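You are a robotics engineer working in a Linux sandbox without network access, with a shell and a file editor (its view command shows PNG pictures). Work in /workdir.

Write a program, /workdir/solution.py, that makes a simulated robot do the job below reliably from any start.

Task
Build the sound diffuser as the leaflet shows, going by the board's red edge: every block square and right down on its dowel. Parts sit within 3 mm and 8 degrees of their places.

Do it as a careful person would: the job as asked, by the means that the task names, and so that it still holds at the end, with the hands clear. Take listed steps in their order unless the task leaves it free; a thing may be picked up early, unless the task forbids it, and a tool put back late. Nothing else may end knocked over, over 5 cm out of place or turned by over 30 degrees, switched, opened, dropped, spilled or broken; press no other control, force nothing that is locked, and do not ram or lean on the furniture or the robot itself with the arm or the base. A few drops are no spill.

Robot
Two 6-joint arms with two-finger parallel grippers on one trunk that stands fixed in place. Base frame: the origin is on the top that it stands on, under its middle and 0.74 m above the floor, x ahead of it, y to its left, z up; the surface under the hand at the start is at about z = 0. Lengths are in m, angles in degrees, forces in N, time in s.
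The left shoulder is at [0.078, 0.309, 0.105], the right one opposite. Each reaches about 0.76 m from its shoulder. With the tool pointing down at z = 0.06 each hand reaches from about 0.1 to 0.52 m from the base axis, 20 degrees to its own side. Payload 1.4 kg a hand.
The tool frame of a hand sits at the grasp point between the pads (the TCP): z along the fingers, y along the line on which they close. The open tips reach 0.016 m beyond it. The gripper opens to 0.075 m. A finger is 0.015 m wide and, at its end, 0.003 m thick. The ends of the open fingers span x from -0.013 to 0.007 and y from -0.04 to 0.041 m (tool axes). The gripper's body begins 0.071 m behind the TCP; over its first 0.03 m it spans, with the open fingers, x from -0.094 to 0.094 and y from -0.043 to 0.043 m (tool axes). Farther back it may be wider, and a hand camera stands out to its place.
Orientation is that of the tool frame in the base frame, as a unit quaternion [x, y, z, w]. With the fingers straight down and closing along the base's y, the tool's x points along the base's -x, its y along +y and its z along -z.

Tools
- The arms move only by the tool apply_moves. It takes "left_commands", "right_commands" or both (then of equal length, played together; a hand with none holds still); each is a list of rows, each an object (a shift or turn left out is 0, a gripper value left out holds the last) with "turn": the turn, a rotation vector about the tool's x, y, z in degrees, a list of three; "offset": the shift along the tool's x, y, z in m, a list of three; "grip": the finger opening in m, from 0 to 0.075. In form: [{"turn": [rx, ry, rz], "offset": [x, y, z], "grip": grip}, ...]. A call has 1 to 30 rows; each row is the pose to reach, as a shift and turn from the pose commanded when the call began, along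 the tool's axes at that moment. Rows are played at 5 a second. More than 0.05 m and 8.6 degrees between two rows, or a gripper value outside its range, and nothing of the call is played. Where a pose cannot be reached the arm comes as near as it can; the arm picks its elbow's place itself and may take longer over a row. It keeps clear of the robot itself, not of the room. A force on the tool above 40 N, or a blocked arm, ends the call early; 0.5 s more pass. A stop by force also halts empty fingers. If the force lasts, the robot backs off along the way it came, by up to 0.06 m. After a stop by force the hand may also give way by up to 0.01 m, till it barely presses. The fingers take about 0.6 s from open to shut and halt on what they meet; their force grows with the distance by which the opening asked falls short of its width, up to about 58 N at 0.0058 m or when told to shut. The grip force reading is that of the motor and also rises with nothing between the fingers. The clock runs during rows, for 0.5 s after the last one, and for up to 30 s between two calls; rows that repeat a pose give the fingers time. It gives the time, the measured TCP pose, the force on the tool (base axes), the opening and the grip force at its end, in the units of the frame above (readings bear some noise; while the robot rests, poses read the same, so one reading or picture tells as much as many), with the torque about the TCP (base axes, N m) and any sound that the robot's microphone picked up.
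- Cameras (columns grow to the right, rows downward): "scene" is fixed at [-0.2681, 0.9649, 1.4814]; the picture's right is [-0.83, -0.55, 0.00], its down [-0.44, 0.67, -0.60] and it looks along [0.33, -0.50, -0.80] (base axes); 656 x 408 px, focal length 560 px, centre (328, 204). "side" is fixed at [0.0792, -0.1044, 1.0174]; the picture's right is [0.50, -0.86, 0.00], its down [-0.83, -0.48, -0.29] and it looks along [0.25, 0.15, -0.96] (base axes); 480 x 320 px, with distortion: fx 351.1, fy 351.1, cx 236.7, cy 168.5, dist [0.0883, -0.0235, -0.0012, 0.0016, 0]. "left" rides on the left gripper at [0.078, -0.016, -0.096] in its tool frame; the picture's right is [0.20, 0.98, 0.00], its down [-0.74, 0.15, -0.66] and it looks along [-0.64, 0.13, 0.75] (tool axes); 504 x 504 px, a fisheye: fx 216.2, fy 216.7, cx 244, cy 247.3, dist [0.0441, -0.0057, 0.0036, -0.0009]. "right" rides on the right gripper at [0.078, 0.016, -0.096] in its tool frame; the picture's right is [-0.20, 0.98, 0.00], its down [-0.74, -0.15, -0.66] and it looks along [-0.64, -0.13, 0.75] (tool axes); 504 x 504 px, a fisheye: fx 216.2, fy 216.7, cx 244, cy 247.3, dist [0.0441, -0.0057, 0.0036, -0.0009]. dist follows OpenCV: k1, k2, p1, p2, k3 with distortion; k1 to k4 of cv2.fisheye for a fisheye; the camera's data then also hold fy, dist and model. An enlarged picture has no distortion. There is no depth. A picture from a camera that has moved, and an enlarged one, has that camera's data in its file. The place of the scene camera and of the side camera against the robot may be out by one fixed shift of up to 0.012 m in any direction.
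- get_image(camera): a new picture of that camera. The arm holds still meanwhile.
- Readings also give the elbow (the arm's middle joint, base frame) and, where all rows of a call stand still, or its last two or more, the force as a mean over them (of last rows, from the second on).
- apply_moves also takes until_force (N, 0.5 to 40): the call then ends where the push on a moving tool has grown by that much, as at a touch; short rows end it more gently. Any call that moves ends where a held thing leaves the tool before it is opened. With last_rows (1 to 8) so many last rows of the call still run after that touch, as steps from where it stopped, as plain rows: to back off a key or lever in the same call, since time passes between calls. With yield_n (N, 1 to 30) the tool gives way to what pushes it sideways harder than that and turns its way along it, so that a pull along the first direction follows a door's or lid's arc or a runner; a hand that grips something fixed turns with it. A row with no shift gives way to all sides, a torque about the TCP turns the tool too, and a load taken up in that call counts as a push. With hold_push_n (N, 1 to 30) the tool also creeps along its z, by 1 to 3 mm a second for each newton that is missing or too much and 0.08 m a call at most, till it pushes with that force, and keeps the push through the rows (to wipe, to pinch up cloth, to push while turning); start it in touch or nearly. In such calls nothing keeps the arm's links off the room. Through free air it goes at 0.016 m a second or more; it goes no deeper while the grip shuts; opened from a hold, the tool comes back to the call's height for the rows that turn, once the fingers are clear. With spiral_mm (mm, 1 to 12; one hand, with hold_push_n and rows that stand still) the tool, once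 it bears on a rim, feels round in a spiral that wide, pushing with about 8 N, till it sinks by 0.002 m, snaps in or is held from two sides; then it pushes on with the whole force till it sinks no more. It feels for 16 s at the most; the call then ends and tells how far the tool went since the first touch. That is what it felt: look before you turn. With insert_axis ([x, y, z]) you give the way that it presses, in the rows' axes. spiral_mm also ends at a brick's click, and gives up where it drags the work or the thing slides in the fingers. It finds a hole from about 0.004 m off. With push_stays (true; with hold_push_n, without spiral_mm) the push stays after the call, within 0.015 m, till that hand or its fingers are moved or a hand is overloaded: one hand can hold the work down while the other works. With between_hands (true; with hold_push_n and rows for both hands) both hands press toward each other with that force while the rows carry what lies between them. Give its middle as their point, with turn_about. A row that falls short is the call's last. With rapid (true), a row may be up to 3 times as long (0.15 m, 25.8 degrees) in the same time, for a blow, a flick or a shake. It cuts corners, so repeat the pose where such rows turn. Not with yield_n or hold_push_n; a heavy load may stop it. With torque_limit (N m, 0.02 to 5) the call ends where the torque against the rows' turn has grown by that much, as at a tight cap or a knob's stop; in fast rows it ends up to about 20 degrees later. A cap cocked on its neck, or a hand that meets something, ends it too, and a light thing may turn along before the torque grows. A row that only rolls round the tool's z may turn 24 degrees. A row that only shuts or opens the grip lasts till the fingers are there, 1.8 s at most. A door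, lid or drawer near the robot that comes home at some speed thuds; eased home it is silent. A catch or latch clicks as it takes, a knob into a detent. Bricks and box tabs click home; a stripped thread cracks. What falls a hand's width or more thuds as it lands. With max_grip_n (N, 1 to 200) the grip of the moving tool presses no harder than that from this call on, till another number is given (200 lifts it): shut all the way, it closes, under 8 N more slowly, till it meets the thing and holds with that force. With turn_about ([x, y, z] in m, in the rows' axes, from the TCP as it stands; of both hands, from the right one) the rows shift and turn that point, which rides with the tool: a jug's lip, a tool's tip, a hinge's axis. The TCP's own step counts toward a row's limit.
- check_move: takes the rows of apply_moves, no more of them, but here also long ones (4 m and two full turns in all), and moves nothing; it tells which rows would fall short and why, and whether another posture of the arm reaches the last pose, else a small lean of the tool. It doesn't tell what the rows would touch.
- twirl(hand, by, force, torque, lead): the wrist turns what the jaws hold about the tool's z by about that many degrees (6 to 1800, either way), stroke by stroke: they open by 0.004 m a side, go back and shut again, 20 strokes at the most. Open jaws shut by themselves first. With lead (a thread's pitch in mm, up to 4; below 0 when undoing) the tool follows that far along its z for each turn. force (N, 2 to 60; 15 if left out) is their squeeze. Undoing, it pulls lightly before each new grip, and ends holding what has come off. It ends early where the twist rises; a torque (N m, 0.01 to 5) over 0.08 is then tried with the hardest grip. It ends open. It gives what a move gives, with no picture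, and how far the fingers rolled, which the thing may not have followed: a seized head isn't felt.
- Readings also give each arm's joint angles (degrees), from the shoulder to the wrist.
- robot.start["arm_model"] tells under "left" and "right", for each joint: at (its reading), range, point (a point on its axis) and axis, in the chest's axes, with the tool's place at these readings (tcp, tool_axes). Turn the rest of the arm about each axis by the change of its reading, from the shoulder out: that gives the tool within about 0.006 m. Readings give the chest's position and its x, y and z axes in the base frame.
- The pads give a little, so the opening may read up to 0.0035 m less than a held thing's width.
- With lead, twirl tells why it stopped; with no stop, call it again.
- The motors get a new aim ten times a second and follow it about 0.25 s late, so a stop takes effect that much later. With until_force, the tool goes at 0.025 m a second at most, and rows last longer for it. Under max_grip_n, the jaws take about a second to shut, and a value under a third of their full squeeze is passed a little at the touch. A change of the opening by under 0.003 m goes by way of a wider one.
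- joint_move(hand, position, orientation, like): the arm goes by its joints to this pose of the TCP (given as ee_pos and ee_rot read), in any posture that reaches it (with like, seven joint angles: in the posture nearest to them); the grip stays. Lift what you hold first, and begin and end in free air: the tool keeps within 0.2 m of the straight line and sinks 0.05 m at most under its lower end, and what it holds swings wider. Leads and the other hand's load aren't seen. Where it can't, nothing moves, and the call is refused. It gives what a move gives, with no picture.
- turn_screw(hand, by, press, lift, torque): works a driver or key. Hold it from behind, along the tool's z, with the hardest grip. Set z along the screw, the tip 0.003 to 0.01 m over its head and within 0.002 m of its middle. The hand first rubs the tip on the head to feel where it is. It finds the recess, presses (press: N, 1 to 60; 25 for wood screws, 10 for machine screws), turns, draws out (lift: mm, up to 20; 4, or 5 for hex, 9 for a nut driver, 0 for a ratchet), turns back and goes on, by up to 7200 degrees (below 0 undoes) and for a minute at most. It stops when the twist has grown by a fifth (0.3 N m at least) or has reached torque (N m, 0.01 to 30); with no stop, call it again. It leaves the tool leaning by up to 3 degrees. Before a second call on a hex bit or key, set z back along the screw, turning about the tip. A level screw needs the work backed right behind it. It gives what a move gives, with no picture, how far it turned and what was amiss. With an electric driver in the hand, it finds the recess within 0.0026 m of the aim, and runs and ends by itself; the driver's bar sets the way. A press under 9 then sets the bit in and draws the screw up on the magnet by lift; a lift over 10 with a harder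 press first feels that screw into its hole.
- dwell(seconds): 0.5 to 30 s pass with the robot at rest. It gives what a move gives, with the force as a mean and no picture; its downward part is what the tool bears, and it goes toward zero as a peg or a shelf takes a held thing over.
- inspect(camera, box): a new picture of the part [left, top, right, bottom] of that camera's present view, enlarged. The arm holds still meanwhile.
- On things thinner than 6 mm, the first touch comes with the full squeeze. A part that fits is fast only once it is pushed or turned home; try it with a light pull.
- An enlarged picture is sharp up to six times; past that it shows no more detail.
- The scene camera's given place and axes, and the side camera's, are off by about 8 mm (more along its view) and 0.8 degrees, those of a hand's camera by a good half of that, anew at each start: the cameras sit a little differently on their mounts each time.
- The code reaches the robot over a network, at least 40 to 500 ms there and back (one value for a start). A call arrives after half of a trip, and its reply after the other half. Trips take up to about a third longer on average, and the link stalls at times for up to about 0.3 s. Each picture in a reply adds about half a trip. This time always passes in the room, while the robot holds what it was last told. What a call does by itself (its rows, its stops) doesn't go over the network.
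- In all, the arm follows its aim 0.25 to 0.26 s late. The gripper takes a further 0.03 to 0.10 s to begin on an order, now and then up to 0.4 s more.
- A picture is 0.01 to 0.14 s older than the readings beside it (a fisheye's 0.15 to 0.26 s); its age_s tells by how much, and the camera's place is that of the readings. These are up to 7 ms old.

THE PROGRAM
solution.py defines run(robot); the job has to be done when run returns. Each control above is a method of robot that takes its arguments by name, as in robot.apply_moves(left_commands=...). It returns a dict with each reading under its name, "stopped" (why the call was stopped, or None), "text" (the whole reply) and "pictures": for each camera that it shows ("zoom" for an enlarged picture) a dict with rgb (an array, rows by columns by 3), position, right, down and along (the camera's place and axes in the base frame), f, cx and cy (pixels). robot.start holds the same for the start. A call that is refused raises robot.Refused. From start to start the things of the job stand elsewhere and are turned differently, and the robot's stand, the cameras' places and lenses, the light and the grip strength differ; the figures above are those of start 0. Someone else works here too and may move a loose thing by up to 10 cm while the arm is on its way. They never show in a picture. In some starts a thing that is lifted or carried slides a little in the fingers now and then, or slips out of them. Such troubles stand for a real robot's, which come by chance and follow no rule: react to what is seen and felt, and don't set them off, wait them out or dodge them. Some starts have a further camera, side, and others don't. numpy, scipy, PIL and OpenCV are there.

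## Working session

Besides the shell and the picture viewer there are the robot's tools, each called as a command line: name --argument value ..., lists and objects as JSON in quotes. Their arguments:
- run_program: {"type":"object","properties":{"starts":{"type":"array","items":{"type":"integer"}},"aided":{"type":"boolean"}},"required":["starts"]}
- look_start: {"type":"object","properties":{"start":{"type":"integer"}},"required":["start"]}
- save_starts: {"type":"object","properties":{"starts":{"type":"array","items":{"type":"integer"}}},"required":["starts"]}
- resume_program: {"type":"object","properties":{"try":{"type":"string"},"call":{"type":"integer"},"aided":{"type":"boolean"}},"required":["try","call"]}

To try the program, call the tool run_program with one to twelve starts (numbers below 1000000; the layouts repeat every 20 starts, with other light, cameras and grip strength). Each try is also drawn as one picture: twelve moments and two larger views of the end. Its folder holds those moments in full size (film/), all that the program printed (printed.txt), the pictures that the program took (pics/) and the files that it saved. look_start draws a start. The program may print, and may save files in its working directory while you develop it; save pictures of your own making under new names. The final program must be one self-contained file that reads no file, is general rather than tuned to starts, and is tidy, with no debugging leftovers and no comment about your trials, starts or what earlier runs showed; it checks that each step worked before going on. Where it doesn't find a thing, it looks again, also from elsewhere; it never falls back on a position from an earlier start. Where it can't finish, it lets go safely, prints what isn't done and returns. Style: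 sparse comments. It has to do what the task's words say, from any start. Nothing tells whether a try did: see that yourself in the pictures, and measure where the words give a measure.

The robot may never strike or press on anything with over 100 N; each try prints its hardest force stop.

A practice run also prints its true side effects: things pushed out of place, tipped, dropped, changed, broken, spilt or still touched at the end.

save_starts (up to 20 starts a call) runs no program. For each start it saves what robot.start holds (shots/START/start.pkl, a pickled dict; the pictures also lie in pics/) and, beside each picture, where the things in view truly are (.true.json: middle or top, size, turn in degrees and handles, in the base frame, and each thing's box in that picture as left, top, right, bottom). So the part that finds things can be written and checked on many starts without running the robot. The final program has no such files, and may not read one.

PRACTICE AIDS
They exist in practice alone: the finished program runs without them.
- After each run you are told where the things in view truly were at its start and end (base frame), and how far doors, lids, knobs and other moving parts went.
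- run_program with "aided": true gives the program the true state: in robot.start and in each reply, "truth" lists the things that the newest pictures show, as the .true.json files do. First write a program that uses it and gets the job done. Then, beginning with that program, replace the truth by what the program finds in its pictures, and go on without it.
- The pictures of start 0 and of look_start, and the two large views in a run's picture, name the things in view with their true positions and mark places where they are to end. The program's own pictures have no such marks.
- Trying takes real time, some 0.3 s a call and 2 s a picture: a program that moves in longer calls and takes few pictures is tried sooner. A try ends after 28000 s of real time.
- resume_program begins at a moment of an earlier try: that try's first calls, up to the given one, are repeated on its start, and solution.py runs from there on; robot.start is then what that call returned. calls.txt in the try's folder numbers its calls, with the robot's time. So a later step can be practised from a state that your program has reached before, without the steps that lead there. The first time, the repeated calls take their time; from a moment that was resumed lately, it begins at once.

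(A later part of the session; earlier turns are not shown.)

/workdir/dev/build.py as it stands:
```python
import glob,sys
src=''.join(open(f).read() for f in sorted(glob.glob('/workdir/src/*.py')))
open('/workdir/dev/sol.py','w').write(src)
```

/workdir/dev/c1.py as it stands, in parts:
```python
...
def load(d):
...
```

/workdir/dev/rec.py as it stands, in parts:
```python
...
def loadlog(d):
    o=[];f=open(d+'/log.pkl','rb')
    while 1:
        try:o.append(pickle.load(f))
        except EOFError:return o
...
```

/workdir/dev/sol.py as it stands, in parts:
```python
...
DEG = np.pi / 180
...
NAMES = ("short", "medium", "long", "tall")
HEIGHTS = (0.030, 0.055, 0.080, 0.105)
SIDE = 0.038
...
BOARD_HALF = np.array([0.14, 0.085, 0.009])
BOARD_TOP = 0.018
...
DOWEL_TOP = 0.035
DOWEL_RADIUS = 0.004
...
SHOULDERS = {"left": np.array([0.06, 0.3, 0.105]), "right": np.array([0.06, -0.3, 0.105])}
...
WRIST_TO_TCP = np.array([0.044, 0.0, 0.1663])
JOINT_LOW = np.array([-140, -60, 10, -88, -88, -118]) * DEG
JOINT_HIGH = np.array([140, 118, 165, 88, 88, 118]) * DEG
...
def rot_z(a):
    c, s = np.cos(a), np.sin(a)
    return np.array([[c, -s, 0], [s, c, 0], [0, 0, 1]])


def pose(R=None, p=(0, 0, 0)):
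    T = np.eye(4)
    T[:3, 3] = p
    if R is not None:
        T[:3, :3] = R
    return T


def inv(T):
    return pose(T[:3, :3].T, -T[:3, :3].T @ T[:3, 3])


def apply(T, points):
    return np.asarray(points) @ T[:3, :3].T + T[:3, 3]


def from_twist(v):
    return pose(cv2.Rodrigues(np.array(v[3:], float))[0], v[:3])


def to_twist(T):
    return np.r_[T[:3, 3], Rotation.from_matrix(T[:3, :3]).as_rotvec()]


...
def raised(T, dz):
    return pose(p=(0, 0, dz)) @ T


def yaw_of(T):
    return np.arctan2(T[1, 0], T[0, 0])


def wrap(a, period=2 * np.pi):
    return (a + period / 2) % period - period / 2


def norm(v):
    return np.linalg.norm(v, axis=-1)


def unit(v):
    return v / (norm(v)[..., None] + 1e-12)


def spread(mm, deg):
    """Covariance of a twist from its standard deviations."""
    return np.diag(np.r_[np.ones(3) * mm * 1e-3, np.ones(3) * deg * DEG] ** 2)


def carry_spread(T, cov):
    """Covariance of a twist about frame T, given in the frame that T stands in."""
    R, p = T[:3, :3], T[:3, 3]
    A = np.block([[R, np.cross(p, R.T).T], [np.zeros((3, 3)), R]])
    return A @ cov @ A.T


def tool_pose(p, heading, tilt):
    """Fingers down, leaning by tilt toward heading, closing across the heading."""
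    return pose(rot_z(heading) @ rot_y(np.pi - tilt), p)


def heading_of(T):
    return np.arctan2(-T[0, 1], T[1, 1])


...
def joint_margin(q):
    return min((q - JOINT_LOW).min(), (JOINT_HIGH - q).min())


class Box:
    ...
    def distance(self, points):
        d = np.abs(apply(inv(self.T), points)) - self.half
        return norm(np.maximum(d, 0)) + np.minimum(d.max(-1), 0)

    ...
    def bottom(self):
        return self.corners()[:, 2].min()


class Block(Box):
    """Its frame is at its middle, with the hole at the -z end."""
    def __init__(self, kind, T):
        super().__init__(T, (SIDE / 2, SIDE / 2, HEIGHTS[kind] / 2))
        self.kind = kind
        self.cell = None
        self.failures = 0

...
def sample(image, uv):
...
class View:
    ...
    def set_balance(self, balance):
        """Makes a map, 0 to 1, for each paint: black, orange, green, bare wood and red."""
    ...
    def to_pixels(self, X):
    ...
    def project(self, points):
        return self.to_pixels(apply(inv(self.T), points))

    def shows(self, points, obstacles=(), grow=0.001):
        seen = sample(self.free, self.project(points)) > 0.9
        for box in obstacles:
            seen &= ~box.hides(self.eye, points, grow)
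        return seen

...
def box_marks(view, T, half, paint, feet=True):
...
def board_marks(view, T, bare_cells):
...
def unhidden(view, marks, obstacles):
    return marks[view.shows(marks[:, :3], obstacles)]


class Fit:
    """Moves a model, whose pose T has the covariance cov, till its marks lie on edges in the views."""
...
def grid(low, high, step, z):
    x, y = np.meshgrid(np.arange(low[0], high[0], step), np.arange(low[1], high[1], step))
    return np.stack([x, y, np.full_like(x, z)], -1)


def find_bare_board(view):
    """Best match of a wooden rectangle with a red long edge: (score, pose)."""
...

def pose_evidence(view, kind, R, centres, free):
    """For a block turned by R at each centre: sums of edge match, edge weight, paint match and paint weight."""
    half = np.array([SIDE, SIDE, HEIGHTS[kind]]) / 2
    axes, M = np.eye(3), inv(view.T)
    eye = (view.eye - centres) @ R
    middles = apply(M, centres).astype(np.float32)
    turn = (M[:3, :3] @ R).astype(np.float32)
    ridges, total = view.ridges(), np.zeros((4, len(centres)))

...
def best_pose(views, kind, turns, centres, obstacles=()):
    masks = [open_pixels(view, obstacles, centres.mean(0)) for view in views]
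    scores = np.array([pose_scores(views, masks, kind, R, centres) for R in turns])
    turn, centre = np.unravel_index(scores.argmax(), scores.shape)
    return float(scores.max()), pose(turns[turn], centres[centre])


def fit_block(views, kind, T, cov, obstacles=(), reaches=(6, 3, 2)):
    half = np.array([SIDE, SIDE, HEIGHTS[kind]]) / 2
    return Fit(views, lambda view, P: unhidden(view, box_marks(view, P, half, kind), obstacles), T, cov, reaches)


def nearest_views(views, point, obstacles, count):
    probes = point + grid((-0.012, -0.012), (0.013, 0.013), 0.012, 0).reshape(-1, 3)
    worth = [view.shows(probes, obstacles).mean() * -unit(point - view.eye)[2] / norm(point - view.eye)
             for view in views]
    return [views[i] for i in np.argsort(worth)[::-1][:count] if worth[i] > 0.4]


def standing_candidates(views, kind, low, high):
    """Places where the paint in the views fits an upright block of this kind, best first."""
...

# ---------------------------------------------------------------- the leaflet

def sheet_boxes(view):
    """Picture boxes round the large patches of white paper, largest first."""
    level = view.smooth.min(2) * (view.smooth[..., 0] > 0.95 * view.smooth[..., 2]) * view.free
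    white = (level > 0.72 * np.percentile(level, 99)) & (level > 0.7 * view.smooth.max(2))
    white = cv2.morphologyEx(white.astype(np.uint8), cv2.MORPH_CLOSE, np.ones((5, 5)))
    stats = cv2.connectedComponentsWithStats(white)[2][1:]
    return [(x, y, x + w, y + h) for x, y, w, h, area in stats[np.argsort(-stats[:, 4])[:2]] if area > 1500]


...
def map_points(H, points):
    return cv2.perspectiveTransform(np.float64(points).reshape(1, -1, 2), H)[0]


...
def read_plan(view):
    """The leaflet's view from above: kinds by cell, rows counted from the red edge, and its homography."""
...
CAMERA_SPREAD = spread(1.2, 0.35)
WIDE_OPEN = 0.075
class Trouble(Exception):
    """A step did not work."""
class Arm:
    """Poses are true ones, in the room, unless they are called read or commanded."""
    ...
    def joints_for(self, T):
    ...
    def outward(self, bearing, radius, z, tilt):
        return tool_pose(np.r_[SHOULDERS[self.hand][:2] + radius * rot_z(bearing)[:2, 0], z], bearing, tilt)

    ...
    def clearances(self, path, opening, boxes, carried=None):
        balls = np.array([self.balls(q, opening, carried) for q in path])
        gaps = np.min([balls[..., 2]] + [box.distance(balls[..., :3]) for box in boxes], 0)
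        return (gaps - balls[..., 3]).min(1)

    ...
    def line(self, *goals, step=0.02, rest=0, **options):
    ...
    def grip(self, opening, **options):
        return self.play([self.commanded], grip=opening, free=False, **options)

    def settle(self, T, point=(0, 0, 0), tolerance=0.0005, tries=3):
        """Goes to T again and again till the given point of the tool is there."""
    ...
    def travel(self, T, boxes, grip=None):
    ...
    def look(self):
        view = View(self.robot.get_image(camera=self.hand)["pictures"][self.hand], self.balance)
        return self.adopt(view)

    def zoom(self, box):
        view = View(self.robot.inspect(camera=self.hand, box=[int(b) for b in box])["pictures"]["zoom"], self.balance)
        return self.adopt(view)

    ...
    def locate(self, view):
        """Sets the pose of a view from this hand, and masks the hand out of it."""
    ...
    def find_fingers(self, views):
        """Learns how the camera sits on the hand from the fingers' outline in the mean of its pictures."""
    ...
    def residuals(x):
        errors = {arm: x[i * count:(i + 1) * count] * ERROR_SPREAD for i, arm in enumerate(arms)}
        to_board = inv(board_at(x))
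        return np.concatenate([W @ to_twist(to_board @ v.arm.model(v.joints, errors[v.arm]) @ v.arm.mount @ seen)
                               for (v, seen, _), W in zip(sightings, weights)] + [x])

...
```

```bash
cd /workdir && python3 - <<'E'
s=open('src/1_geom.py').read()
s=s.replace("JOINT_LOW = np.array([-140, -60, 10,","JOINT_LOW = np.array([-140, -60, 30,")
s=s.replace('''def wrap(a, period''','''def levelled(T, z=0.0):
    return pose(rot_z(yaw_of(T)), (T[0, 3], T[1, 3], z))


def wrap(a, period''')
s=s.replace("        self.cell = None\n","        self.cell = self.on_board = None\n")
open('src/1_geom.py','w').write(s)
s=open('src/2_vision.py').read()
s=s.replace('''    def shows(self, points''','''    def ray(self, uv):
        """Rough direction of a fisheye's pixel."""
        d = (np.asarray(uv) - self.centre) / self.focal
        return self.T[:3, :3] @ np.r_[np.sin(norm(d)) * unit(d), np.cos(norm(d))]

    def shows(self, points''')
s=s.replace('''def pose_evidence(''','''def fit_bare_board(view, T, cov, reaches):
    return Fit([view], lambda v, P: unhidden(v, board_marks(v, P, CELLS), ()), T, cov, reaches)


def pose_evidence(''')
s=s.replace('''

# ---------------------------------------------------------------- the leaflet
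''','''

def standing_block(views, kind, place, radius, obstacles=()):
    """The best upright block within the radius of a place: (score, fit)."""
    z = HEIGHTS[kind] / 2 + 0.003
    turns = [rot_z(a * DEG) for a in range(0, 90, 9)]
    _, T = best_pose(views, kind, turns, grid(place - radius, place + radius + 1e-4, 0.003, z).reshape(-1, 3), obstacles)
    turns = [T[:3, :3] @ rot_z(a * DEG) for a in (-6, -3, 0, 3, 6)]
    centres = T[:3, 3] + np.array(list(itertools.product(np.arange(-2, 3) * 0.0012, repeat=3))) * [1, 1, 1.5]
    score, T = best_pose(views, kind, turns, centres, obstacles)
    return score, fit_block(views, kind, T, spread(2, np.array([0.4, 0.4, 4])), obstacles, (3, 2))


# ---------------------------------------------------------------- the leaflet
''')
s+='''

def leaflet_box(view, H):
    """Where the leaflet stands, from the plan on it."""
    cells = np.array(list(CELLS), float)
    K = np.array([[view.focal[0], 0, view.centre[0]], [0, view.focal[1], view.centre[1]], [0, 0, 1]])
    _, turns, shifts, _ = cv2.solvePnPGeneric(np.c_[cells * PLAN_CELL, np.zeros(len(cells))], map_points(H, cells), K,
                                              None, flags=cv2.SOLVEPNP_IPPE)
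    T = min((view.T @ from_twist(np.r_[shift.ravel(), turn.ravel()]) for turn, shift in zip(turns, shifts)),
            key=lambda P: norm(view.project(apply(P, np.c_[cells * PLAN_CELL, np.zeros(len(cells))]))
                               - map_points(H, cells)).mean() + abs(P[2, 0]))
    return Box(T @ pose(p=(-0.079, 0.105, -0.03)), (0.23, 0.17, 0.036))
'''
s=s.replace('''def sheet_boxes(view):''','''PLAN_CELL = 0.02


def sheet_boxes(view):''')
open('src/2_vision.py','w').write(s.rstrip()+'\n\n\n')
E
cat > src/4_scene.py <<'E'
# ---------------------------------------------------------------- what stands where

RINGS = {"left": (70, 35, -5, -45), "right": (-10, 25, 60)}
PARKED = {"left": 50 * DEG, "right": -15 * DEG}
POLE = Box(pose(p=(0, 0, 0.5)), (0.05, 0.05, 0.5))
UNSEEN = Box(pose(p=(0.6, 0, 0)), (0.45, 1.0, 0.115))


class Scene:
    """Finds the board, the leaflet and the blocks with the hands' cameras and keeps track of them."""

    def __init__(self, robot):
        self.arms = [Arm(robot, hand) for hand in SHOULDERS]
        self.board = self.plan = self.leaflet = self.active = None
        self.blocks = []
        self.surveyed = False

    def board_box(self, top=DOWEL_TOP):
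        return Box(raised(self.board, top / 2), (*BOARD_HALF[:2], top / 2))

    def placed(self):
        return {block.cell: block for block in self.blocks if block.cell}

    def loose(self, kind=None):
        held = [arm.load for arm in self.arms]
        return [b for b in self.blocks if not b.cell and b not in held and kind in (None, b.kind)]

    def missing(self, kind):
        return list(self.plan.values()).count(kind) - sum(block.kind == kind for block in self.blocks)

    def resting(self, without=None):
        return [block for block in self.blocks if block not in (without, *(arm.load for arm in self.arms))]

    def obstacles(self, without=None):
        boxes = [POLE] + [self.leaflet] * bool(self.leaflet)
        if not self.surveyed:
            return boxes + [UNSEEN]
        dowels = [Box(self.board @ pose(p=CELLS[cell]), (DOWEL_RADIUS, DOWEL_RADIUS, DOWEL_TOP - BOARD_TOP))
                  for cell in CELLS if cell not in self.placed()]
        return boxes + [self.board_box(BOARD_TOP)] + dowels + self.resting(without)

    def park(self, arm):
        arm.travel(arm.outward(PARKED[arm.hand], 0.2, 0.23, 28 * DEG), self.obstacles())

    def use(self, arm):
        if self.active not in (None, arm):
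            self.park(self.active)
        self.active = arm

    def view_from(self, arm, T):
        self.use(arm)
        arm.travel(T, self.obstacles())
        return arm.look()

    def is_clear(self, arm, T, gap=0.025):
        q = arm.joints_for(T)
        carried = Box(arm.hold, arm.load.half) if arm.load else None
        return joint_margin(q) > 4 * DEG and arm.clearances([q], arm.opening, self.obstacles(), carried)[0] > gap

    def vantage(self, arm, point, turn):
        """A pose from which the hand's camera looks down on the point, if there is one."""
        heading = arm.bearing(point) + turn
        for back, z, tilt in itertools.product((0.07, 0.12, 0.02, 0.18, 0.25), (0.2, 0.24, 0.27), (26, 34, 42)):
            T = tool_pose(np.r_[point[:2] - back * rot_z(heading)[:2, 0], z], heading, tilt * DEG)
            if self.is_clear(arm, T):
                return T
        return None

    def nearest_arm(self, point):
        return min(self.arms, key=lambda arm: norm(point - SHOULDERS[arm.hand]) - 0.08 * (arm is self.active))

    # The first look round

    def survey(self):
        for arm in self.arms:
            arm.line(tool_pose(np.r_[arm.T[:2, 3], 0.175], heading_of(arm.T), 14 * DEG), grip=WIDE_OPEN)
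            self.park(arm)
        views = []
        for arm in self.arms[::-1]:
            ring = [self.view_from(arm, arm.outward(b * DEG, 0.2, 0.23, 28 * DEG)) for b in RINGS[arm.hand]]
            if not arm.find_fingers(ring):
                ring += [self.view_from(arm, arm.outward(b * DEG, 0.24, 0.19, 18 * DEG)) for b in RINGS[arm.hand]]
                arm.find_fingers(ring)
            views += ring
        for view in views:
            view.arm.locate(view)
        page, H = self.read_leaflet(views)
        self.leaflet = leaflet_box(page, H)
        views += self.find_board(views)
        for arm in self.arms:
            views += [self.view_from(arm, T) for T in self.board_vantages(arm)]
        self.calibrate(views)
        page.arm.locate(page)
        self.leaflet = leaflet_box(page, H)
        self.find_blocks(views)
        self.surveyed = True

    def read_leaflet(self, views):
        for arm in self.arms:
            sheets = [(box, view) for view in views if view.arm is arm for box in sheet_boxes(view)]
            rays = [((r - l) * (b - t), v.eye + 0.4 * v.ray(((l + r) / 2, (t + b) / 2))) for (l, t, r, b), v in sheets]
            bearing = arm.bearing(max((ray for ray in rays if ray[1][0] > 0.35), key=lambda ray: ray[0],
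                                      default=(0, np.array([0.5, 0, 0])))[1])
            for turn, radius in ((0, 0.24), (-12, 0.2), (12, 0.26), (-30, 0.24), (30, 0.24)):
                T = arm.outward(np.clip(bearing + turn * DEG, -1, 1), radius, 0.25, 50 * DEG)
                for l, t, r, b in sheet_boxes(self.view_from(arm, T)):
                    page = arm.zoom((max(l - 8, 0), max(t - 8, 0), min(r + 8, 503), min(b + 8, 503)))
                    self.plan, H = read_plan(page)
                    if self.plan:
                        return page, H
        raise Trouble("the leaflet's plan could not be read")

    @staticmethod
    def sight_bare_board(view):
        score, T = find_bare_board(view)
        fit = fit_bare_board(view, T, spread(15, 4), (14, 8, 4, 2)) if score > 0.3 else None
        return fit if fit and fit.support > 0.94 and fit.count > 50 else None

    def find_board(self, views):
        more = []
        poses = [(arm, arm.outward(b * DEG, 0.27, 0.26, 30 * DEG)) for arm in self.arms for b in (-50, -20, 15, 50)]
        while True:
            fits = [fit for fit in map(self.sight_bare_board, more[-1:] or views) if fit]
            if fits:
                self.board = levelled(max(fits, key=lambda fit: fit.count).T)
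                return more
            if not poses:
                raise Trouble("the board was not found")
            more.append(self.view_from(*poses.pop(0)))

    def board_vantages(self, arm, count=6):
        """Postures as unlike each other as can be, all with the board in view."""
        rng = np.random.default_rng(0)
        top = apply(self.board, grid(-BOARD_HALF, BOARD_HALF + 0.01, 0.055, BOARD_TOP).reshape(-1, 3))
        options = []
        for tried in range(6000):
            T = arm.outward(rng.uniform(-1.5, 1.5), rng.uniform(0.15, 0.5), rng.uniform(0.17, 0.3), rng.uniform(0.14, 0.73))
            T[:3, :3] = rot_z(rng.uniform(-0.9, 0.9)) @ T[:3, :3]
            rays = unit(apply(inv(T @ arm.mount), top))
            if (((rays[:, 2] > 0.5) & (rays[:, 1] < -0.12)).mean() > 0.85 and T[0, 3] > 0.14
                    and norm(T[:3, 3] - self.board[:3, 3]) < 0.33 + 0.1 * (tried > 4000) and self.is_clear(arm, T, 0.03)):
                options.append(T)
            if len(options) >= (80 if tried < 3000 else 20):
                break
        if not options:
            return []
        joints = np.array([arm.joints_for(T) for T in options])
        chosen = [0]
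        for _ in range(count):
            chosen.append(norm(joints[:, None] - joints[chosen]).min(1).argmax())
        return [options[i] for i in sorted(set(chosen[1:]), key=lambda i: joints[i, 0])]

    def calibrate(self, views):
        """Learns each arm's errors and each camera's colour cast from the views of the bare board."""
        cells = np.array(list(CELLS.values()))
        for rough in (True, False):
            near = [view for view in views
                    if view.shows(apply(self.board, cells)).mean() > 0.6 and norm(view.eye - self.board[:3, 3]) < 0.56]
            fits = [self.sight_bare_board(view) if rough else fit_bare_board(view, self.board, spread(5, 1.5), (6, 3, 2))
                    for view in near]
            sightings = [(view, inv(view.T) @ fit.T, fit.cov) for view, fit in zip(near, fits) if fit and fit.support > 0.85]
            if len(sightings) < 4:
                raise Trouble("the board was not seen well enough")
            self.board, residuals = calibrate(self.arms, sightings, self.board)
            print("  calibration", "".join(v.arm.hand[0] for v, _, _ in sightings), residuals.round(1))  # DBG
            for arm in self.arms:
                wood = [sample(view.smooth, view.to_pixels(apply(seen, cells + [0.02, 0.02, 0])))
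                        for view, seen, _ in sightings if view.arm is arm]
                if wood:
                    colour = np.median(np.vstack(wood), 0)
                    arm.balance = arm.balance * np.exp([0.15, 0, -0.34]) * colour[1] / colour
            for view in views:
                view.arm.locate(view)
                view.set_balance(view.arm.balance)

    def find_blocks(self, views):
        hints = self.take_stock(views)
        looked = []
        while any(self.missing(kind) for kind in range(4)) and len(looked) < 12:
            sweep = [np.array([0.35, y, 0]) for y in (0.5, -0.15, 0.65, -0.3, 0.3, 0.05)]
            point = next((p for p in hints + sweep if all(norm(p - q) > 0.1 for q in looked)), None)
            if point is None:
                break
            looked.append(point)
            hints = self.take_stock(self.look_round(point)) + hints

    def look_round(self, point, turns=(-25, 25)):
        arm = self.nearest_arm(point)
        poses = (self.vantage(arm, point, turn * DEG) for turn in turns)
        return [self.view_from(arm, T) for T in poses if T is not None]

    def take_stock(self, views):
        """Adds missing blocks that stand in the views, and gives the places that are worth a closer look."""
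        found = []
        for kind in filter(self.missing, range(4)) if views else ():
            for place in standing_candidates(views, kind, (0.08, -0.5), (0.64, 0.82)):
                near = nearest_views(views, np.r_[place, HEIGHTS[kind]], (), 4)
                if (near and all(norm(place - shoulder[:2]) > 0.1 for shoulder in SHOULDERS.values())
                        and all(box.distance(np.r_[place, 0.01]) > 0.005 for box in [self.board_box()] + self.resting())):
                    found.append((*standing_block(near, kind, place, 0.015, self.resting()), kind))
        hints = []
        for score, fit, kind in sorted(found, key=lambda f: -f[0]):
            if score > 0.28 and all(block.distance(np.r_[fit.T[:2, 3], 0.015]) > 0.014 for block in self.resting()):
                if score > 0.47 and fit.support > 0.68 and self.missing(kind):
                    self.blocks.append(Block(kind, levelled(fit.T, fit.T[2, 3])))
                else:
                    hints.append(fit.T[:3, 3] * [1, 1, 0])
        print("  stock", [self.missing(k) for k in range(4)], len(hints))  # DBG
        return hints

    # Close looks

    def assembly_marks(self, view, T, without=None):
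        blocks = [Block(b.kind, T @ b.on_board) for b in self.placed().values() if b is not without]
        others = self.loose() + [b for b in (view.arm.load, without) if b]
        bare = [cell for cell in CELLS if cell not in self.placed()]
        marks = [unhidden(view, board_marks(view, T, bare), blocks + others)]
        for block in blocks:
            marks.append(unhidden(view, box_marks(view, block.T, block.half, block.kind, feet=False),
                                  [b for b in blocks + others if b is not block]))
        return np.vstack(marks)

    def move_board(self, T):
        self.board = levelled(T)
        for block in self.placed().values():
            block.T = self.board @ block.on_board

    def sight_board(self, view, without=None):
        """Ties the board and the view's arm to each other."""
        cov = carry_spread(inv(self.board) @ view.T, CAMERA_SPREAD) + spread(np.array([1.5, 1.5, 0]), np.array([0, 0, 0.6]))
        fit = Fit([view], lambda v, T: self.assembly_marks(v, T, without), self.board, cov, (6, 3, 2))
        print("    board %.2f/%d" % (fit.support, fit.count), (fit.twist * MM_DEG).round(1))  # DBG
        if fit.support < 0.65 or fit.count < 25:
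            return False
        self.move_board(fit.T)
        view.arm.drift = self.board @ inv(fit.T) @ view.arm.drift
        view.arm.locate(view)
        return True

    def sight_load(self, view):
        """Finds how the block sits in the fingers."""
        arm, block = view.arm, view.arm.load
        tool = view.T @ inv(arm.mount)
        cov = carry_spread(inv(arm.hold) @ pose(p=PAD), spread(np.array([2.5, 1, 2.5]), np.array([0.6, 3, 0.6])))
        fit = fit_block([view], block.kind, tool @ arm.hold, cov, (), (8, 4, 2))
        print("    load %.2f/%d" % (fit.support, fit.count), (fit.twist * MM_DEG).round(1))  # DBG
        if fit.support > 0.6:
            arm.hold = inv(tool) @ fit.T
        block.T = tool @ arm.hold
        return fit.support > 0.6

    def sight_block(self, view, block):
        score, fit = standing_block([view], block.kind, block.T[:2, 3], 0.012, self.resting(block))
        print("    block %.2f %.2f/%d" % (score, fit.support, fit.count), ((fit.T - block.T)[:3, 3] * 1e3).round(1))  # DBG
        if score < 0.42 or fit.support < 0.7:
            return False
        block.T = pose(rot_z(yaw_of(block.T) + wrap(yaw_of(fit.T) - yaw_of(block.T), np.pi / 2)), fit.T[:3, 3])
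        return True


E
cat > src/5_job.py <<'E'
# ---------------------------------------------------------------- the job

PAD = np.array([-0.002, 0.0, 0.008])
GRIP_DEPTH = 0.010
OPEN = 0.056
TILTS = np.array([6, 14, 22, 30, 38]) * DEG
MM_DEG = np.r_[[1e3] * 3, [1 / DEG] * 3]  # DBG


def grasp_on(block, heading, tilt):
    T = tool_pose((*block.T[:2, 3], block.top() - GRIP_DEPTH), heading, tilt)
    return T @ pose(p=-PAD)


def square_to(heading, T):
    """The nearest heading along a side of T."""
    return heading + wrap(yaw_of(T) - heading, np.pi / 2)


class Job(Scene):
    def seat(self, cell, heading=0.0):
        kind = self.plan[cell]
        middle = apply(self.board, CELLS[cell] + [0, 0, HEIGHTS[kind] / 2])
        return Block(kind, pose(rot_z(square_to(heading, self.board)), middle))

    def rim(self, cell):
        """How high above the board the things round a cell reach."""
        return max([DOWEL_TOP - BOARD_TOP] + [HEIGHTS[block.kind] for other, block in self.placed().items()
                                              if other != cell and np.abs(np.subtract(other, cell)).max() <= 1])

    def best_grasp(self, arm, block, tilt, rise, boxes):
        """The best heading for a grasp on a block and the straight way up from it: (merit, heading)."""
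        best = (-1.0, None)
        for heading in yaw_of(block.T) + np.arange(4) * np.pi / 2:
            off = abs(wrap(heading - arm.bearing(block.T[:3, 3])))
            if off > 115 * DEG:
                continue
            T = grasp_on(block, heading, tilt)
            ends = [arm.joints_for(raised(T, dz)) for dz in (0, rise)]
            margin = min(map(joint_margin, ends))
            if margin > 3 * DEG:
                gap = arm.clearances(np.linspace(*ends, 4), OPEN, boxes).min()
                merit = min(margin / (14 * DEG), gap / 0.004, 1) * (1 - 0.3 * off / np.pi - 0.5 * abs(tilt - 20 * DEG))
                best = max(best, (merit, heading), key=lambda option: option[0])
        return best

    def choose(self, kind):
        """The next move toward placing a block of this kind: (arm, block, heading, tilt, cell or spot, heading)."""
        cells = [cell for cell in CELLS if self.plan[cell] == kind and cell not in self.placed()]
        blocks = sorted(self.loose(kind), key=lambda b: (b.failures, b.T[1, 3]))
        boxes = self.obstacles()
        places = {(arm, tilt): [(*self.best_grasp(arm, self.seat(cell), tilt, self.rim(cell) + 0.02, boxes), cell)
                                for cell in cells] for arm in self.arms for tilt in TILTS}
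        picks = {}
        for least in (0.5, 0.2, 0.0):
            for block in blocks:
                if block not in picks:
                    picks[block] = {key: self.best_grasp(key[0], block, key[1], 0.05, self.obstacles(block)) for key in places}
                moves = [(min(merit, worth) + 0.1 * (merit + worth), (arm, block, heading, tilt, cell, facing))
                         for (arm, tilt), (merit, heading) in picks[block].items() if merit > least
                         for worth, facing, cell in places[arm, tilt] if worth > least]
                if moves:
                    return max(moves, key=lambda move: move[0])[1]
            for block in blocks:
                move = self.choose_relay(block, picks[block], places, least)
                if move:
                    return move
        raise Trouble(f"no {NAMES[kind]} block can be reached")

    def free_spots(self, block):
        """Level places where a block can be put down for a while: places that blocks have left."""
        boxes = [self.board_box(), self.leaflet] + self.resting(block)
        return [spot for spot in self.spots if all(box.distance(spot + [0, 0, 0.01]) > 0.04 for box in boxes)]

    def choose_relay(self, block, picks, places, least):
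        """A move that puts the block down where it can be taken to its cell from."""
        takers = [key for key, options in places.items() if max(option[0] for option in options) > least]
        givers = [(key, option) for key, option in picks.items() if option[0] > least]
        boxes, best = self.obstacles(block), (least, None)
        spots = sorted(self.free_spots(block), key=lambda spot: max(norm(spot - s) for s in SHOULDERS.values()))
        for spot, yaw in itertools.product(spots[:3] if takers and givers else (), np.arange(0, 90, 22.5) * DEG):
            there = Block(block.kind, pose(rot_z(yaw), spot + [0, 0, HEIGHTS[block.kind] / 2]))
            taken = max(self.best_grasp(arm, there, tilt, 0.05, boxes)[0] for arm, tilt in takers) - 0.1
            for (arm, tilt), (merit, heading) in givers if taken > best[0] else ():
                worth, facing = self.best_grasp(arm, there, tilt, 0.05, boxes)
                if min(merit, worth, taken) > best[0]:
                    best = (min(merit, worth, taken), (arm, block, heading, tilt, spot, facing))
        return best[1]

    def holds(self, arm):
        return abs(arm.opening - SIDE + 0.001) < 0.004

    def pick(self, arm, block, heading, tilt):
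        self.use(arm)
        for _ in range(3):
            before = block.T
            arm.travel(raised(grasp_on(block, square_to(heading, block.T), tilt), 0.042), self.obstacles(), OPEN)
            if not self.sight_block(arm.look(), block):
                self.blocks.remove(block)
                raise Trouble("a block is not where it was")
            if norm((block.T - before)[:2, 3]) < 0.008:
                break
        T = grasp_on(block, square_to(heading, block.T), tilt)
        if arm.line(raised(T, 0.025)) or arm.line(T, step=0.008):
            raise Trouble("the fingers met something")
        arm.settle(T, PAD, 0.0012, 2)
        arm.grip(0.0)
        print("    gripped", arm.opening, (to_twist(inv(T) @ arm.T) * MM_DEG).round(1))  # DBG
        if not self.holds(arm):
            raise Trouble("the grip missed")
        hold = inv(arm.T) @ block.T
        hold[1, 3] = 0
        arm.load, arm.hold = block, inv(T) @ block.T
        self.spots.append(np.r_[block.T[:2, 3], block.bottom()])
        arm.line(raised(arm.T, 0.02), step=0.008)

    def sight(self, arm):
        if not self.holds(arm):
            raise Trouble("the block slipped out")
        view = arm.look()
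        if not self.sight_load(view):
            raise Trouble("the block is not seen in the fingers")
        if not self.sight_board(view):
            raise Trouble("the board is not where it was")

    def place(self, arm, cell, facing):
        block = arm.load
        yaw = facing + yaw_of(arm.T @ arm.hold) - heading_of(arm.T)
        foot = [0, 0, -block.half[2]]

        def above(height):
            return raised(self.seat(cell, yaw).T, height) @ inv(arm.hold)

        def offset():
            return apply(arm.T @ arm.hold, foot) - apply(self.board, CELLS[cell])

        def show(label):  # DBG
            print("    %-8s" % label, (offset() * 1e3).round(1), (to_twist(inv(self.seat(cell, yaw).T) @ arm.T @ arm.hold)[3:] / DEG).round(1), arm.force)  # DBG

        rim, dowel = self.rim(cell), DOWEL_TOP - BOARD_TOP
        arm.travel(above(rim + 0.014), self.obstacles())
        self.sight(arm)
        show("hover")  # DBG
        arm.line(above(rim + 0.008))
        show("near")  # DBG
        arm.settle(above(rim + 0.004), apply(arm.hold, foot), 0.0008)
        show("rim")  # DBG
        if rim > dowel:
            arm.line(above(dowel + 0.007), step=0.006, rest=1)
            show("between")  # DBG
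        self.sight(arm)
        show("seen")  # DBG
        arm.settle(above(dowel + 0.003), apply(arm.hold, foot), 0.0006)
        show("dowel")  # DBG
        for height in (0.012, 0.006, 0.0, -0.003, -0.006):
            arm.line(above(height), step=0.003, rest=2, free=False)
            show("%.0f" % (height * 1e3))  # DBG
        arm.line(above(-0.001), free=False)
        arm.grip(0.05)
        block.T, block.cell = arm.T @ arm.hold, cell
        block.T = self.seat(cell, yaw).T
        block.on_board = inv(self.board) @ block.T
        arm.load = None
        arm.line(raised(arm.T, 0.035), step=0.01, rest=1)
        view = arm.look()
        self.sight_board(view, block)
        fit = fit_block([view], block.kind, block.T, spread(np.array([0.7, 0.7, 2]), np.array([0.5, 0.5, 3])), self.resting(block))
        print("    placed %.2f/%d" % (fit.support, fit.count), (fit.twist * MM_DEG).round(1))  # DBG
        block.T = fit.T
        block.on_board = inv(self.board) @ block.T

    def put_down(self, arm, spot, facing):
        block = arm.load
        yaw = facing + yaw_of(arm.T @ arm.hold) - heading_of(arm.T)
        there = pose(rot_z(yaw), spot + [0, 0, block.half[2]])
        arm.travel(raised(there, 0.015) @ inv(arm.hold), self.obstacles())
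        self.sight_load(arm.look())
        arm.line(raised(there, -0.003) @ inv(arm.hold), step=0.004, free=False)
        print("    down", ((arm.T @ arm.hold - there)[:3, 3] * 1e3).round(1), arm.force)  # DBG
        arm.grip(OPEN)
        block.T, arm.load = there, None
        arm.line(raised(arm.T, 0.035), step=0.01)

    def build(self):
        self.spots = []
        self.survey()
        for kind in range(4):
            while any(self.plan[cell] == kind and cell not in self.placed() for cell in CELLS):
                arm, block, heading, tilt, goal, facing = self.choose(kind)
                print(arm.hand, NAMES[kind], block.T[:2, 3].round(3), round(heading / DEG), round(tilt / DEG), goal, round(facing / DEG), "call", arm.robot.n)  # DBG
                self.pick(arm, block, heading, tilt)
                (self.place if isinstance(goal, tuple) else self.put_down)(arm, goal, facing)
                if len(self.placed()) >= LIMIT: return  # DBG


def run(robot):
    Job(robot).build()
E
cat > dev/harness.py <<'E'
import pickle,time,traceback,numpy as np
from rec import loadlog
class Stop(BaseException): pass
class Rec:
    """logs calls; may replay a prefix from an earlier log"""
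    def __init__(s,robot,prefix=None,write=True):
        s._r=robot;s._p=prefix or [];s.n=0;s.start=prefix[0][2] if prefix else robot.start
        s.Refused=robot.Refused if robot else type('Refused',(Exception,),{})
        s._f=open('log.pkl','wb') if write else None;s._dump(('start',{},s.start));s.last=s.start;s.t=0
    def _dump(s,x):
        if s._f: pickle.dump(x,s._f);s._f.flush()
    def __getattr__(s,n):
        if n.startswith('_'): raise AttributeError(n)
        def f(**k):
            s.n+=1
            if s.n<len(s._p):
                m,a,r=s._p[s.n]
                if m!=n or set(x for x in a if 'commands' in x)!=set(x for x in k if 'commands' in x): raise Stop('replay differs at %d: %s vs %s'%(s.n,m,n))
            elif s._r is None: raise Stop('end of log')
            else:
                try: r=getattr(s._r,n)(**k)
                except s.Refused as e: r={'refused':str(e)}
            s._dump((n,k,r))
            if 'refused' in r: raise s.Refused(r['refused'])
            s.last=r;s.t=r.get('t',s.t);return r
        return f
def go(robot,limit=99,resume=None,**over):
    import sol
    np.set_printoptions(suppress=True,linewidth=200)
    sol.LIMIT=limit
    for k,v in over.items(): setattr(sol,k,v)
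    t0=time.time();c0=time.process_time()
    r=Rec(robot,loadlog('/workdir/runs/'+resume[0])[:resume[1]+1] if resume else None)
    try: sol.run(r)
    except Exception: traceback.print_exc(file=__import__('sys').stdout)
    print('calls',r.n,'sim',r.t,'real',round(time.time()-t0),'cpu',round(time.process_time()-c0))
E
cat > dev/mk.sh <<'E'
#!/bin/bash
# usage: mk.sh "limit=2"
cd /workdir && python3 dev/build.py && cat > solution.py <<F
import sys; sys.path.insert(0,'/workdir/dev')
import harness
def run(robot): harness.go(robot,$1)
F
python3 -m pyflakes dev/sol.py 2>/dev/null || python3 -c "import sys;sys.path.insert(0,'/workdir/dev');import sol"
E
chmod +x dev/mk.sh; dev/mk.sh "limit=3"
```

```text
(no output)
```

run_program --starts '[0]' --aided true

```text
start 0: the program ran to its end; ended at 201 s after 120 calls; force stops 0; side effects: none; picture: runs/009_start0/film.png
truly, at the start (base frame, m): diffuser board middle [0.317, 0.164, 0.018], turned -93.0 degrees; short diffuser block middle [0.299, 0.539, 0.019], turned 174.0 degrees; short diffuser block middle [0.292, -0.077, 0.019], turned -92.0 degrees; short diffuser block middle [0.284, 0.445, 0.019], turned -94.0 degrees; short diffuser block middle [0.294, -0.153, 0.019], turned -93.0 degrees; short diffuser block middle [0.288, 0.372, 0.019], turned -87.0 degrees; medium diffuser block middle [0.292, -0.226, 0.032], turned -91.0 degrees; medium diffuser block middle [0.357, 0.517, 0.032], turned -90.0 degrees; medium diffuser block middle [0.358, -0.084, 0.032], turned -166.0 degrees; medium diffuser block middle [0.36, 0.444, 0.032], turned -92.0 degrees; long diffuser block middle [0.368, -0.154, 0.044], turned -95.0 degrees; long diffuser block middle [0.357, 0.371, 0.044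], turned -90.0 degrees; long diffuser block middle [0.378, -0.248, 0.044], turned 80.0 degrees; long diffuser block middle [0.431, 0.517, 0.044], turned -93.0 degrees; tall diffuser block middle [0.44, -0.081, 0.057], turned -88.0 degrees; tall diffuser block middle [0.431, 0.446, 0.057], turned -88.0 degrees
truly, at the end (base frame, m): diffuser board middle [0.317, 0.164, 0.018], turned -93.0 degrees; short diffuser block middle [0.299, 0.539, 0.019], turned 174.0 degrees; short diffuser block middle [0.287, 0.268, 0.036], turned -93.0 degrees; short diffuser block middle [0.284, 0.445, 0.019], turned -94.0 degrees; short diffuser block middle [0.279, 0.105, 0.036], turned -3.0 degrees; short diffuser block middle [0.326, 0.226, 0.036], turned -93.0 degrees; medium diffuser block middle [0.292, -0.226, 0.032], turned -91.0 degrees; medium diffuser block middle [0.357, 0.517, 0.032], turned -90.0 degrees; medium diffuser block middle [0.358, -0.084, 0.032], turned -166.0 degrees; medium diffuser block middle [0.36, 0.444, 0.032], turned -92.0 degrees; long diffuser block middle [0.368, -0.154, 0.044], turned -95.0 degrees; long diffuser block middle [0.357, 0.371, 0.044], turned -90.0 degrees; long diffuser block middle [0.378, -0.248, 0.044], turned 80.0 degrees; long diffuser block middle [0.431, 0.517, 0.044], turned -93.0 degrees; tall diffuser block middle [0.44, -0.081, 0.057], turned -88.0 degrees; tall diffuser block middle [0.431, 0.446, 0.057], turned -88.0 degrees
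  0. ] [-1.2 -2.2 -0.6]
    -3       [-0.4  0.7 -0.1] [ 0.1 -0.1  0. ] [2.7 3.3 5.2]
    -6       [-0.4  0.7 -0.6] [-0.  -0.2 -0. ] [2.5 3.  8.2]
    board 0.99/146 [-0.1 -0.2  0.3 -0.   0.1  0. ]
    placed 0.93/74 [ 0.9 -0.2 -0.6  0.  -0.3 -0.1]
left short [ 0.287 -0.083] -2 22 (0, 0) -4 call 72
    block 0.53 0.95/68 [-0.2 -0.3 -0.7]
    gripped 0.0372 [-0.2 -0.7  0.2  0.1  0.   0.1]
    load 1.00/46 [ 0.5  0.6  1.4  0.2  0.5 -0.1]
    board 0.92/199 [-0.6 -2.   0.3 -0.2  0.   0.1]
    hover    [ 1.9  0.3 32.5] [-0. -0. -0.] [-0.6  0.3  0.8]
    near     [ 0.   0.  25.5] [ 0.   0.2 -0.1] [ 1.  -0.6  1.3]
    rim      [ 0.5  0.1 20.4] [-0.1  0.1  0. ] [ 1.1 -1.   2.1]
    load 0.99/47 [-0.  -0.   0.   0.1  0.1 -0. ]
    board 0.90/186 [-0.6 -0.   0.1 -0.  -0.   0. ]
    seen     [ 0.1 -0.1 20.4] [ 0.1  0.2 -0. ] [ 1.1 -1.   2.1]
    dowel    [ 0.1 -0.1 20.4] [ 0.1  0.2 -0. ] [ 1.1 -1.   2.1]
    12       [-0.6 -0.6 12. ] [ 0.1  0.2 -0.1] [0.6 0.6 1.2]
    6        [ 0.8 -0.8  6.7] [ 0.2 -0.2 -0.2] [0.6 0.5 0.4]
    0        [0.7 0.2 0.8] [ 0.  -0.4  0. ] [ 1.5 -0.1  1. ]
    -3       [ 0.8 -0.1 -0.7] [-0.  -0.4  0. ] [-1.8  0.   5.7]
    -6       [ 0.6  0.2 -2.9] [-0.  -0.6  0.1] [-2.2  0.6 18.4]
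    board 0.93/224 [-0.1  0.2  0.2  0.  -0.   0. ]
    placed 0.98/56 [ 0.4  0.1 -0.6 -0.   0.4 -0. ]
left short [0.289 0.367] 2 22 (1, 1) -4 call 95
    block 0.51 0.93/53 [-0.7  0.4  0.5]
    gripped 0.037 [-0.6 -0.2  0.7  0.1 -0.1 -0.1]
    load 0.98/46 [ 0.   0.5 -0.   0.   0.6  0. ]
    board 0.95/279 [-0.5  0.2  0.5 -0.2  0.   0.1]
    hover    [-0.  -0.4 44.4] [ 0.1  0.6 -0.1] [-0.2 -1.1  1. ]
    near     [-0.2  0.4 37.5] [ 0.   0.1 -0. ] [ 1.2 -0.3  0.8]
    rim      [-0.2 -0.2 34.6] [ 0.   0.  -0.1] [-0.6  0.   0.3]
    between  [ 0.4  0.9 24. ] [ 0.1 -0.  -0. ] [-0.2 -1.3  1.3]
    load 1.00/47 [-2.6 -1.   2.6  0.1 -2.4  0.1]
    board 0.88/281 [ 0.  -0.  -0.  -0.1 -0.  -0. ]
    seen     [-2.   0.3 26.7] [ 0.1 -2.4  0.1] [-0.2 -1.3  1.3]
    dowel    [ 0.1  0.  19.7] [-0.1 -0.   0. ] [ 0.2 -0.1  0.5]
    12       [-0.2 -0.  13. ] [-0.3 -0.   0. ] [ 0.3 -1.7  4.8]
    6        [-0.9 -1.1  5.3] [-0.3  0.2 -0.1] [ 2.1 -0.3  1.2]
    0        [-1.  -1.1  2.2] [-0.3  0.1 -0.1] [ 0.2 -0.8 10.5]
    -3       [-1.1 -0.5  1.5] [-0.2 -0.1 -0. ] [-3.1  0.1 17.6]
    -6       [-1.4 -0.4  0. ] [-0.  -0.1 -0.1] [-4.5  0.2 21.6]
    board 0.92/297 [ 0.4 -0.3  0.2  0.1 -0.  -0.1]
    placed 1.00/56 [ 0.5  0.2 -0.4 -0.1 -0.1  0.2]
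calls 120 sim 200.8 real 406 cpu 32
```

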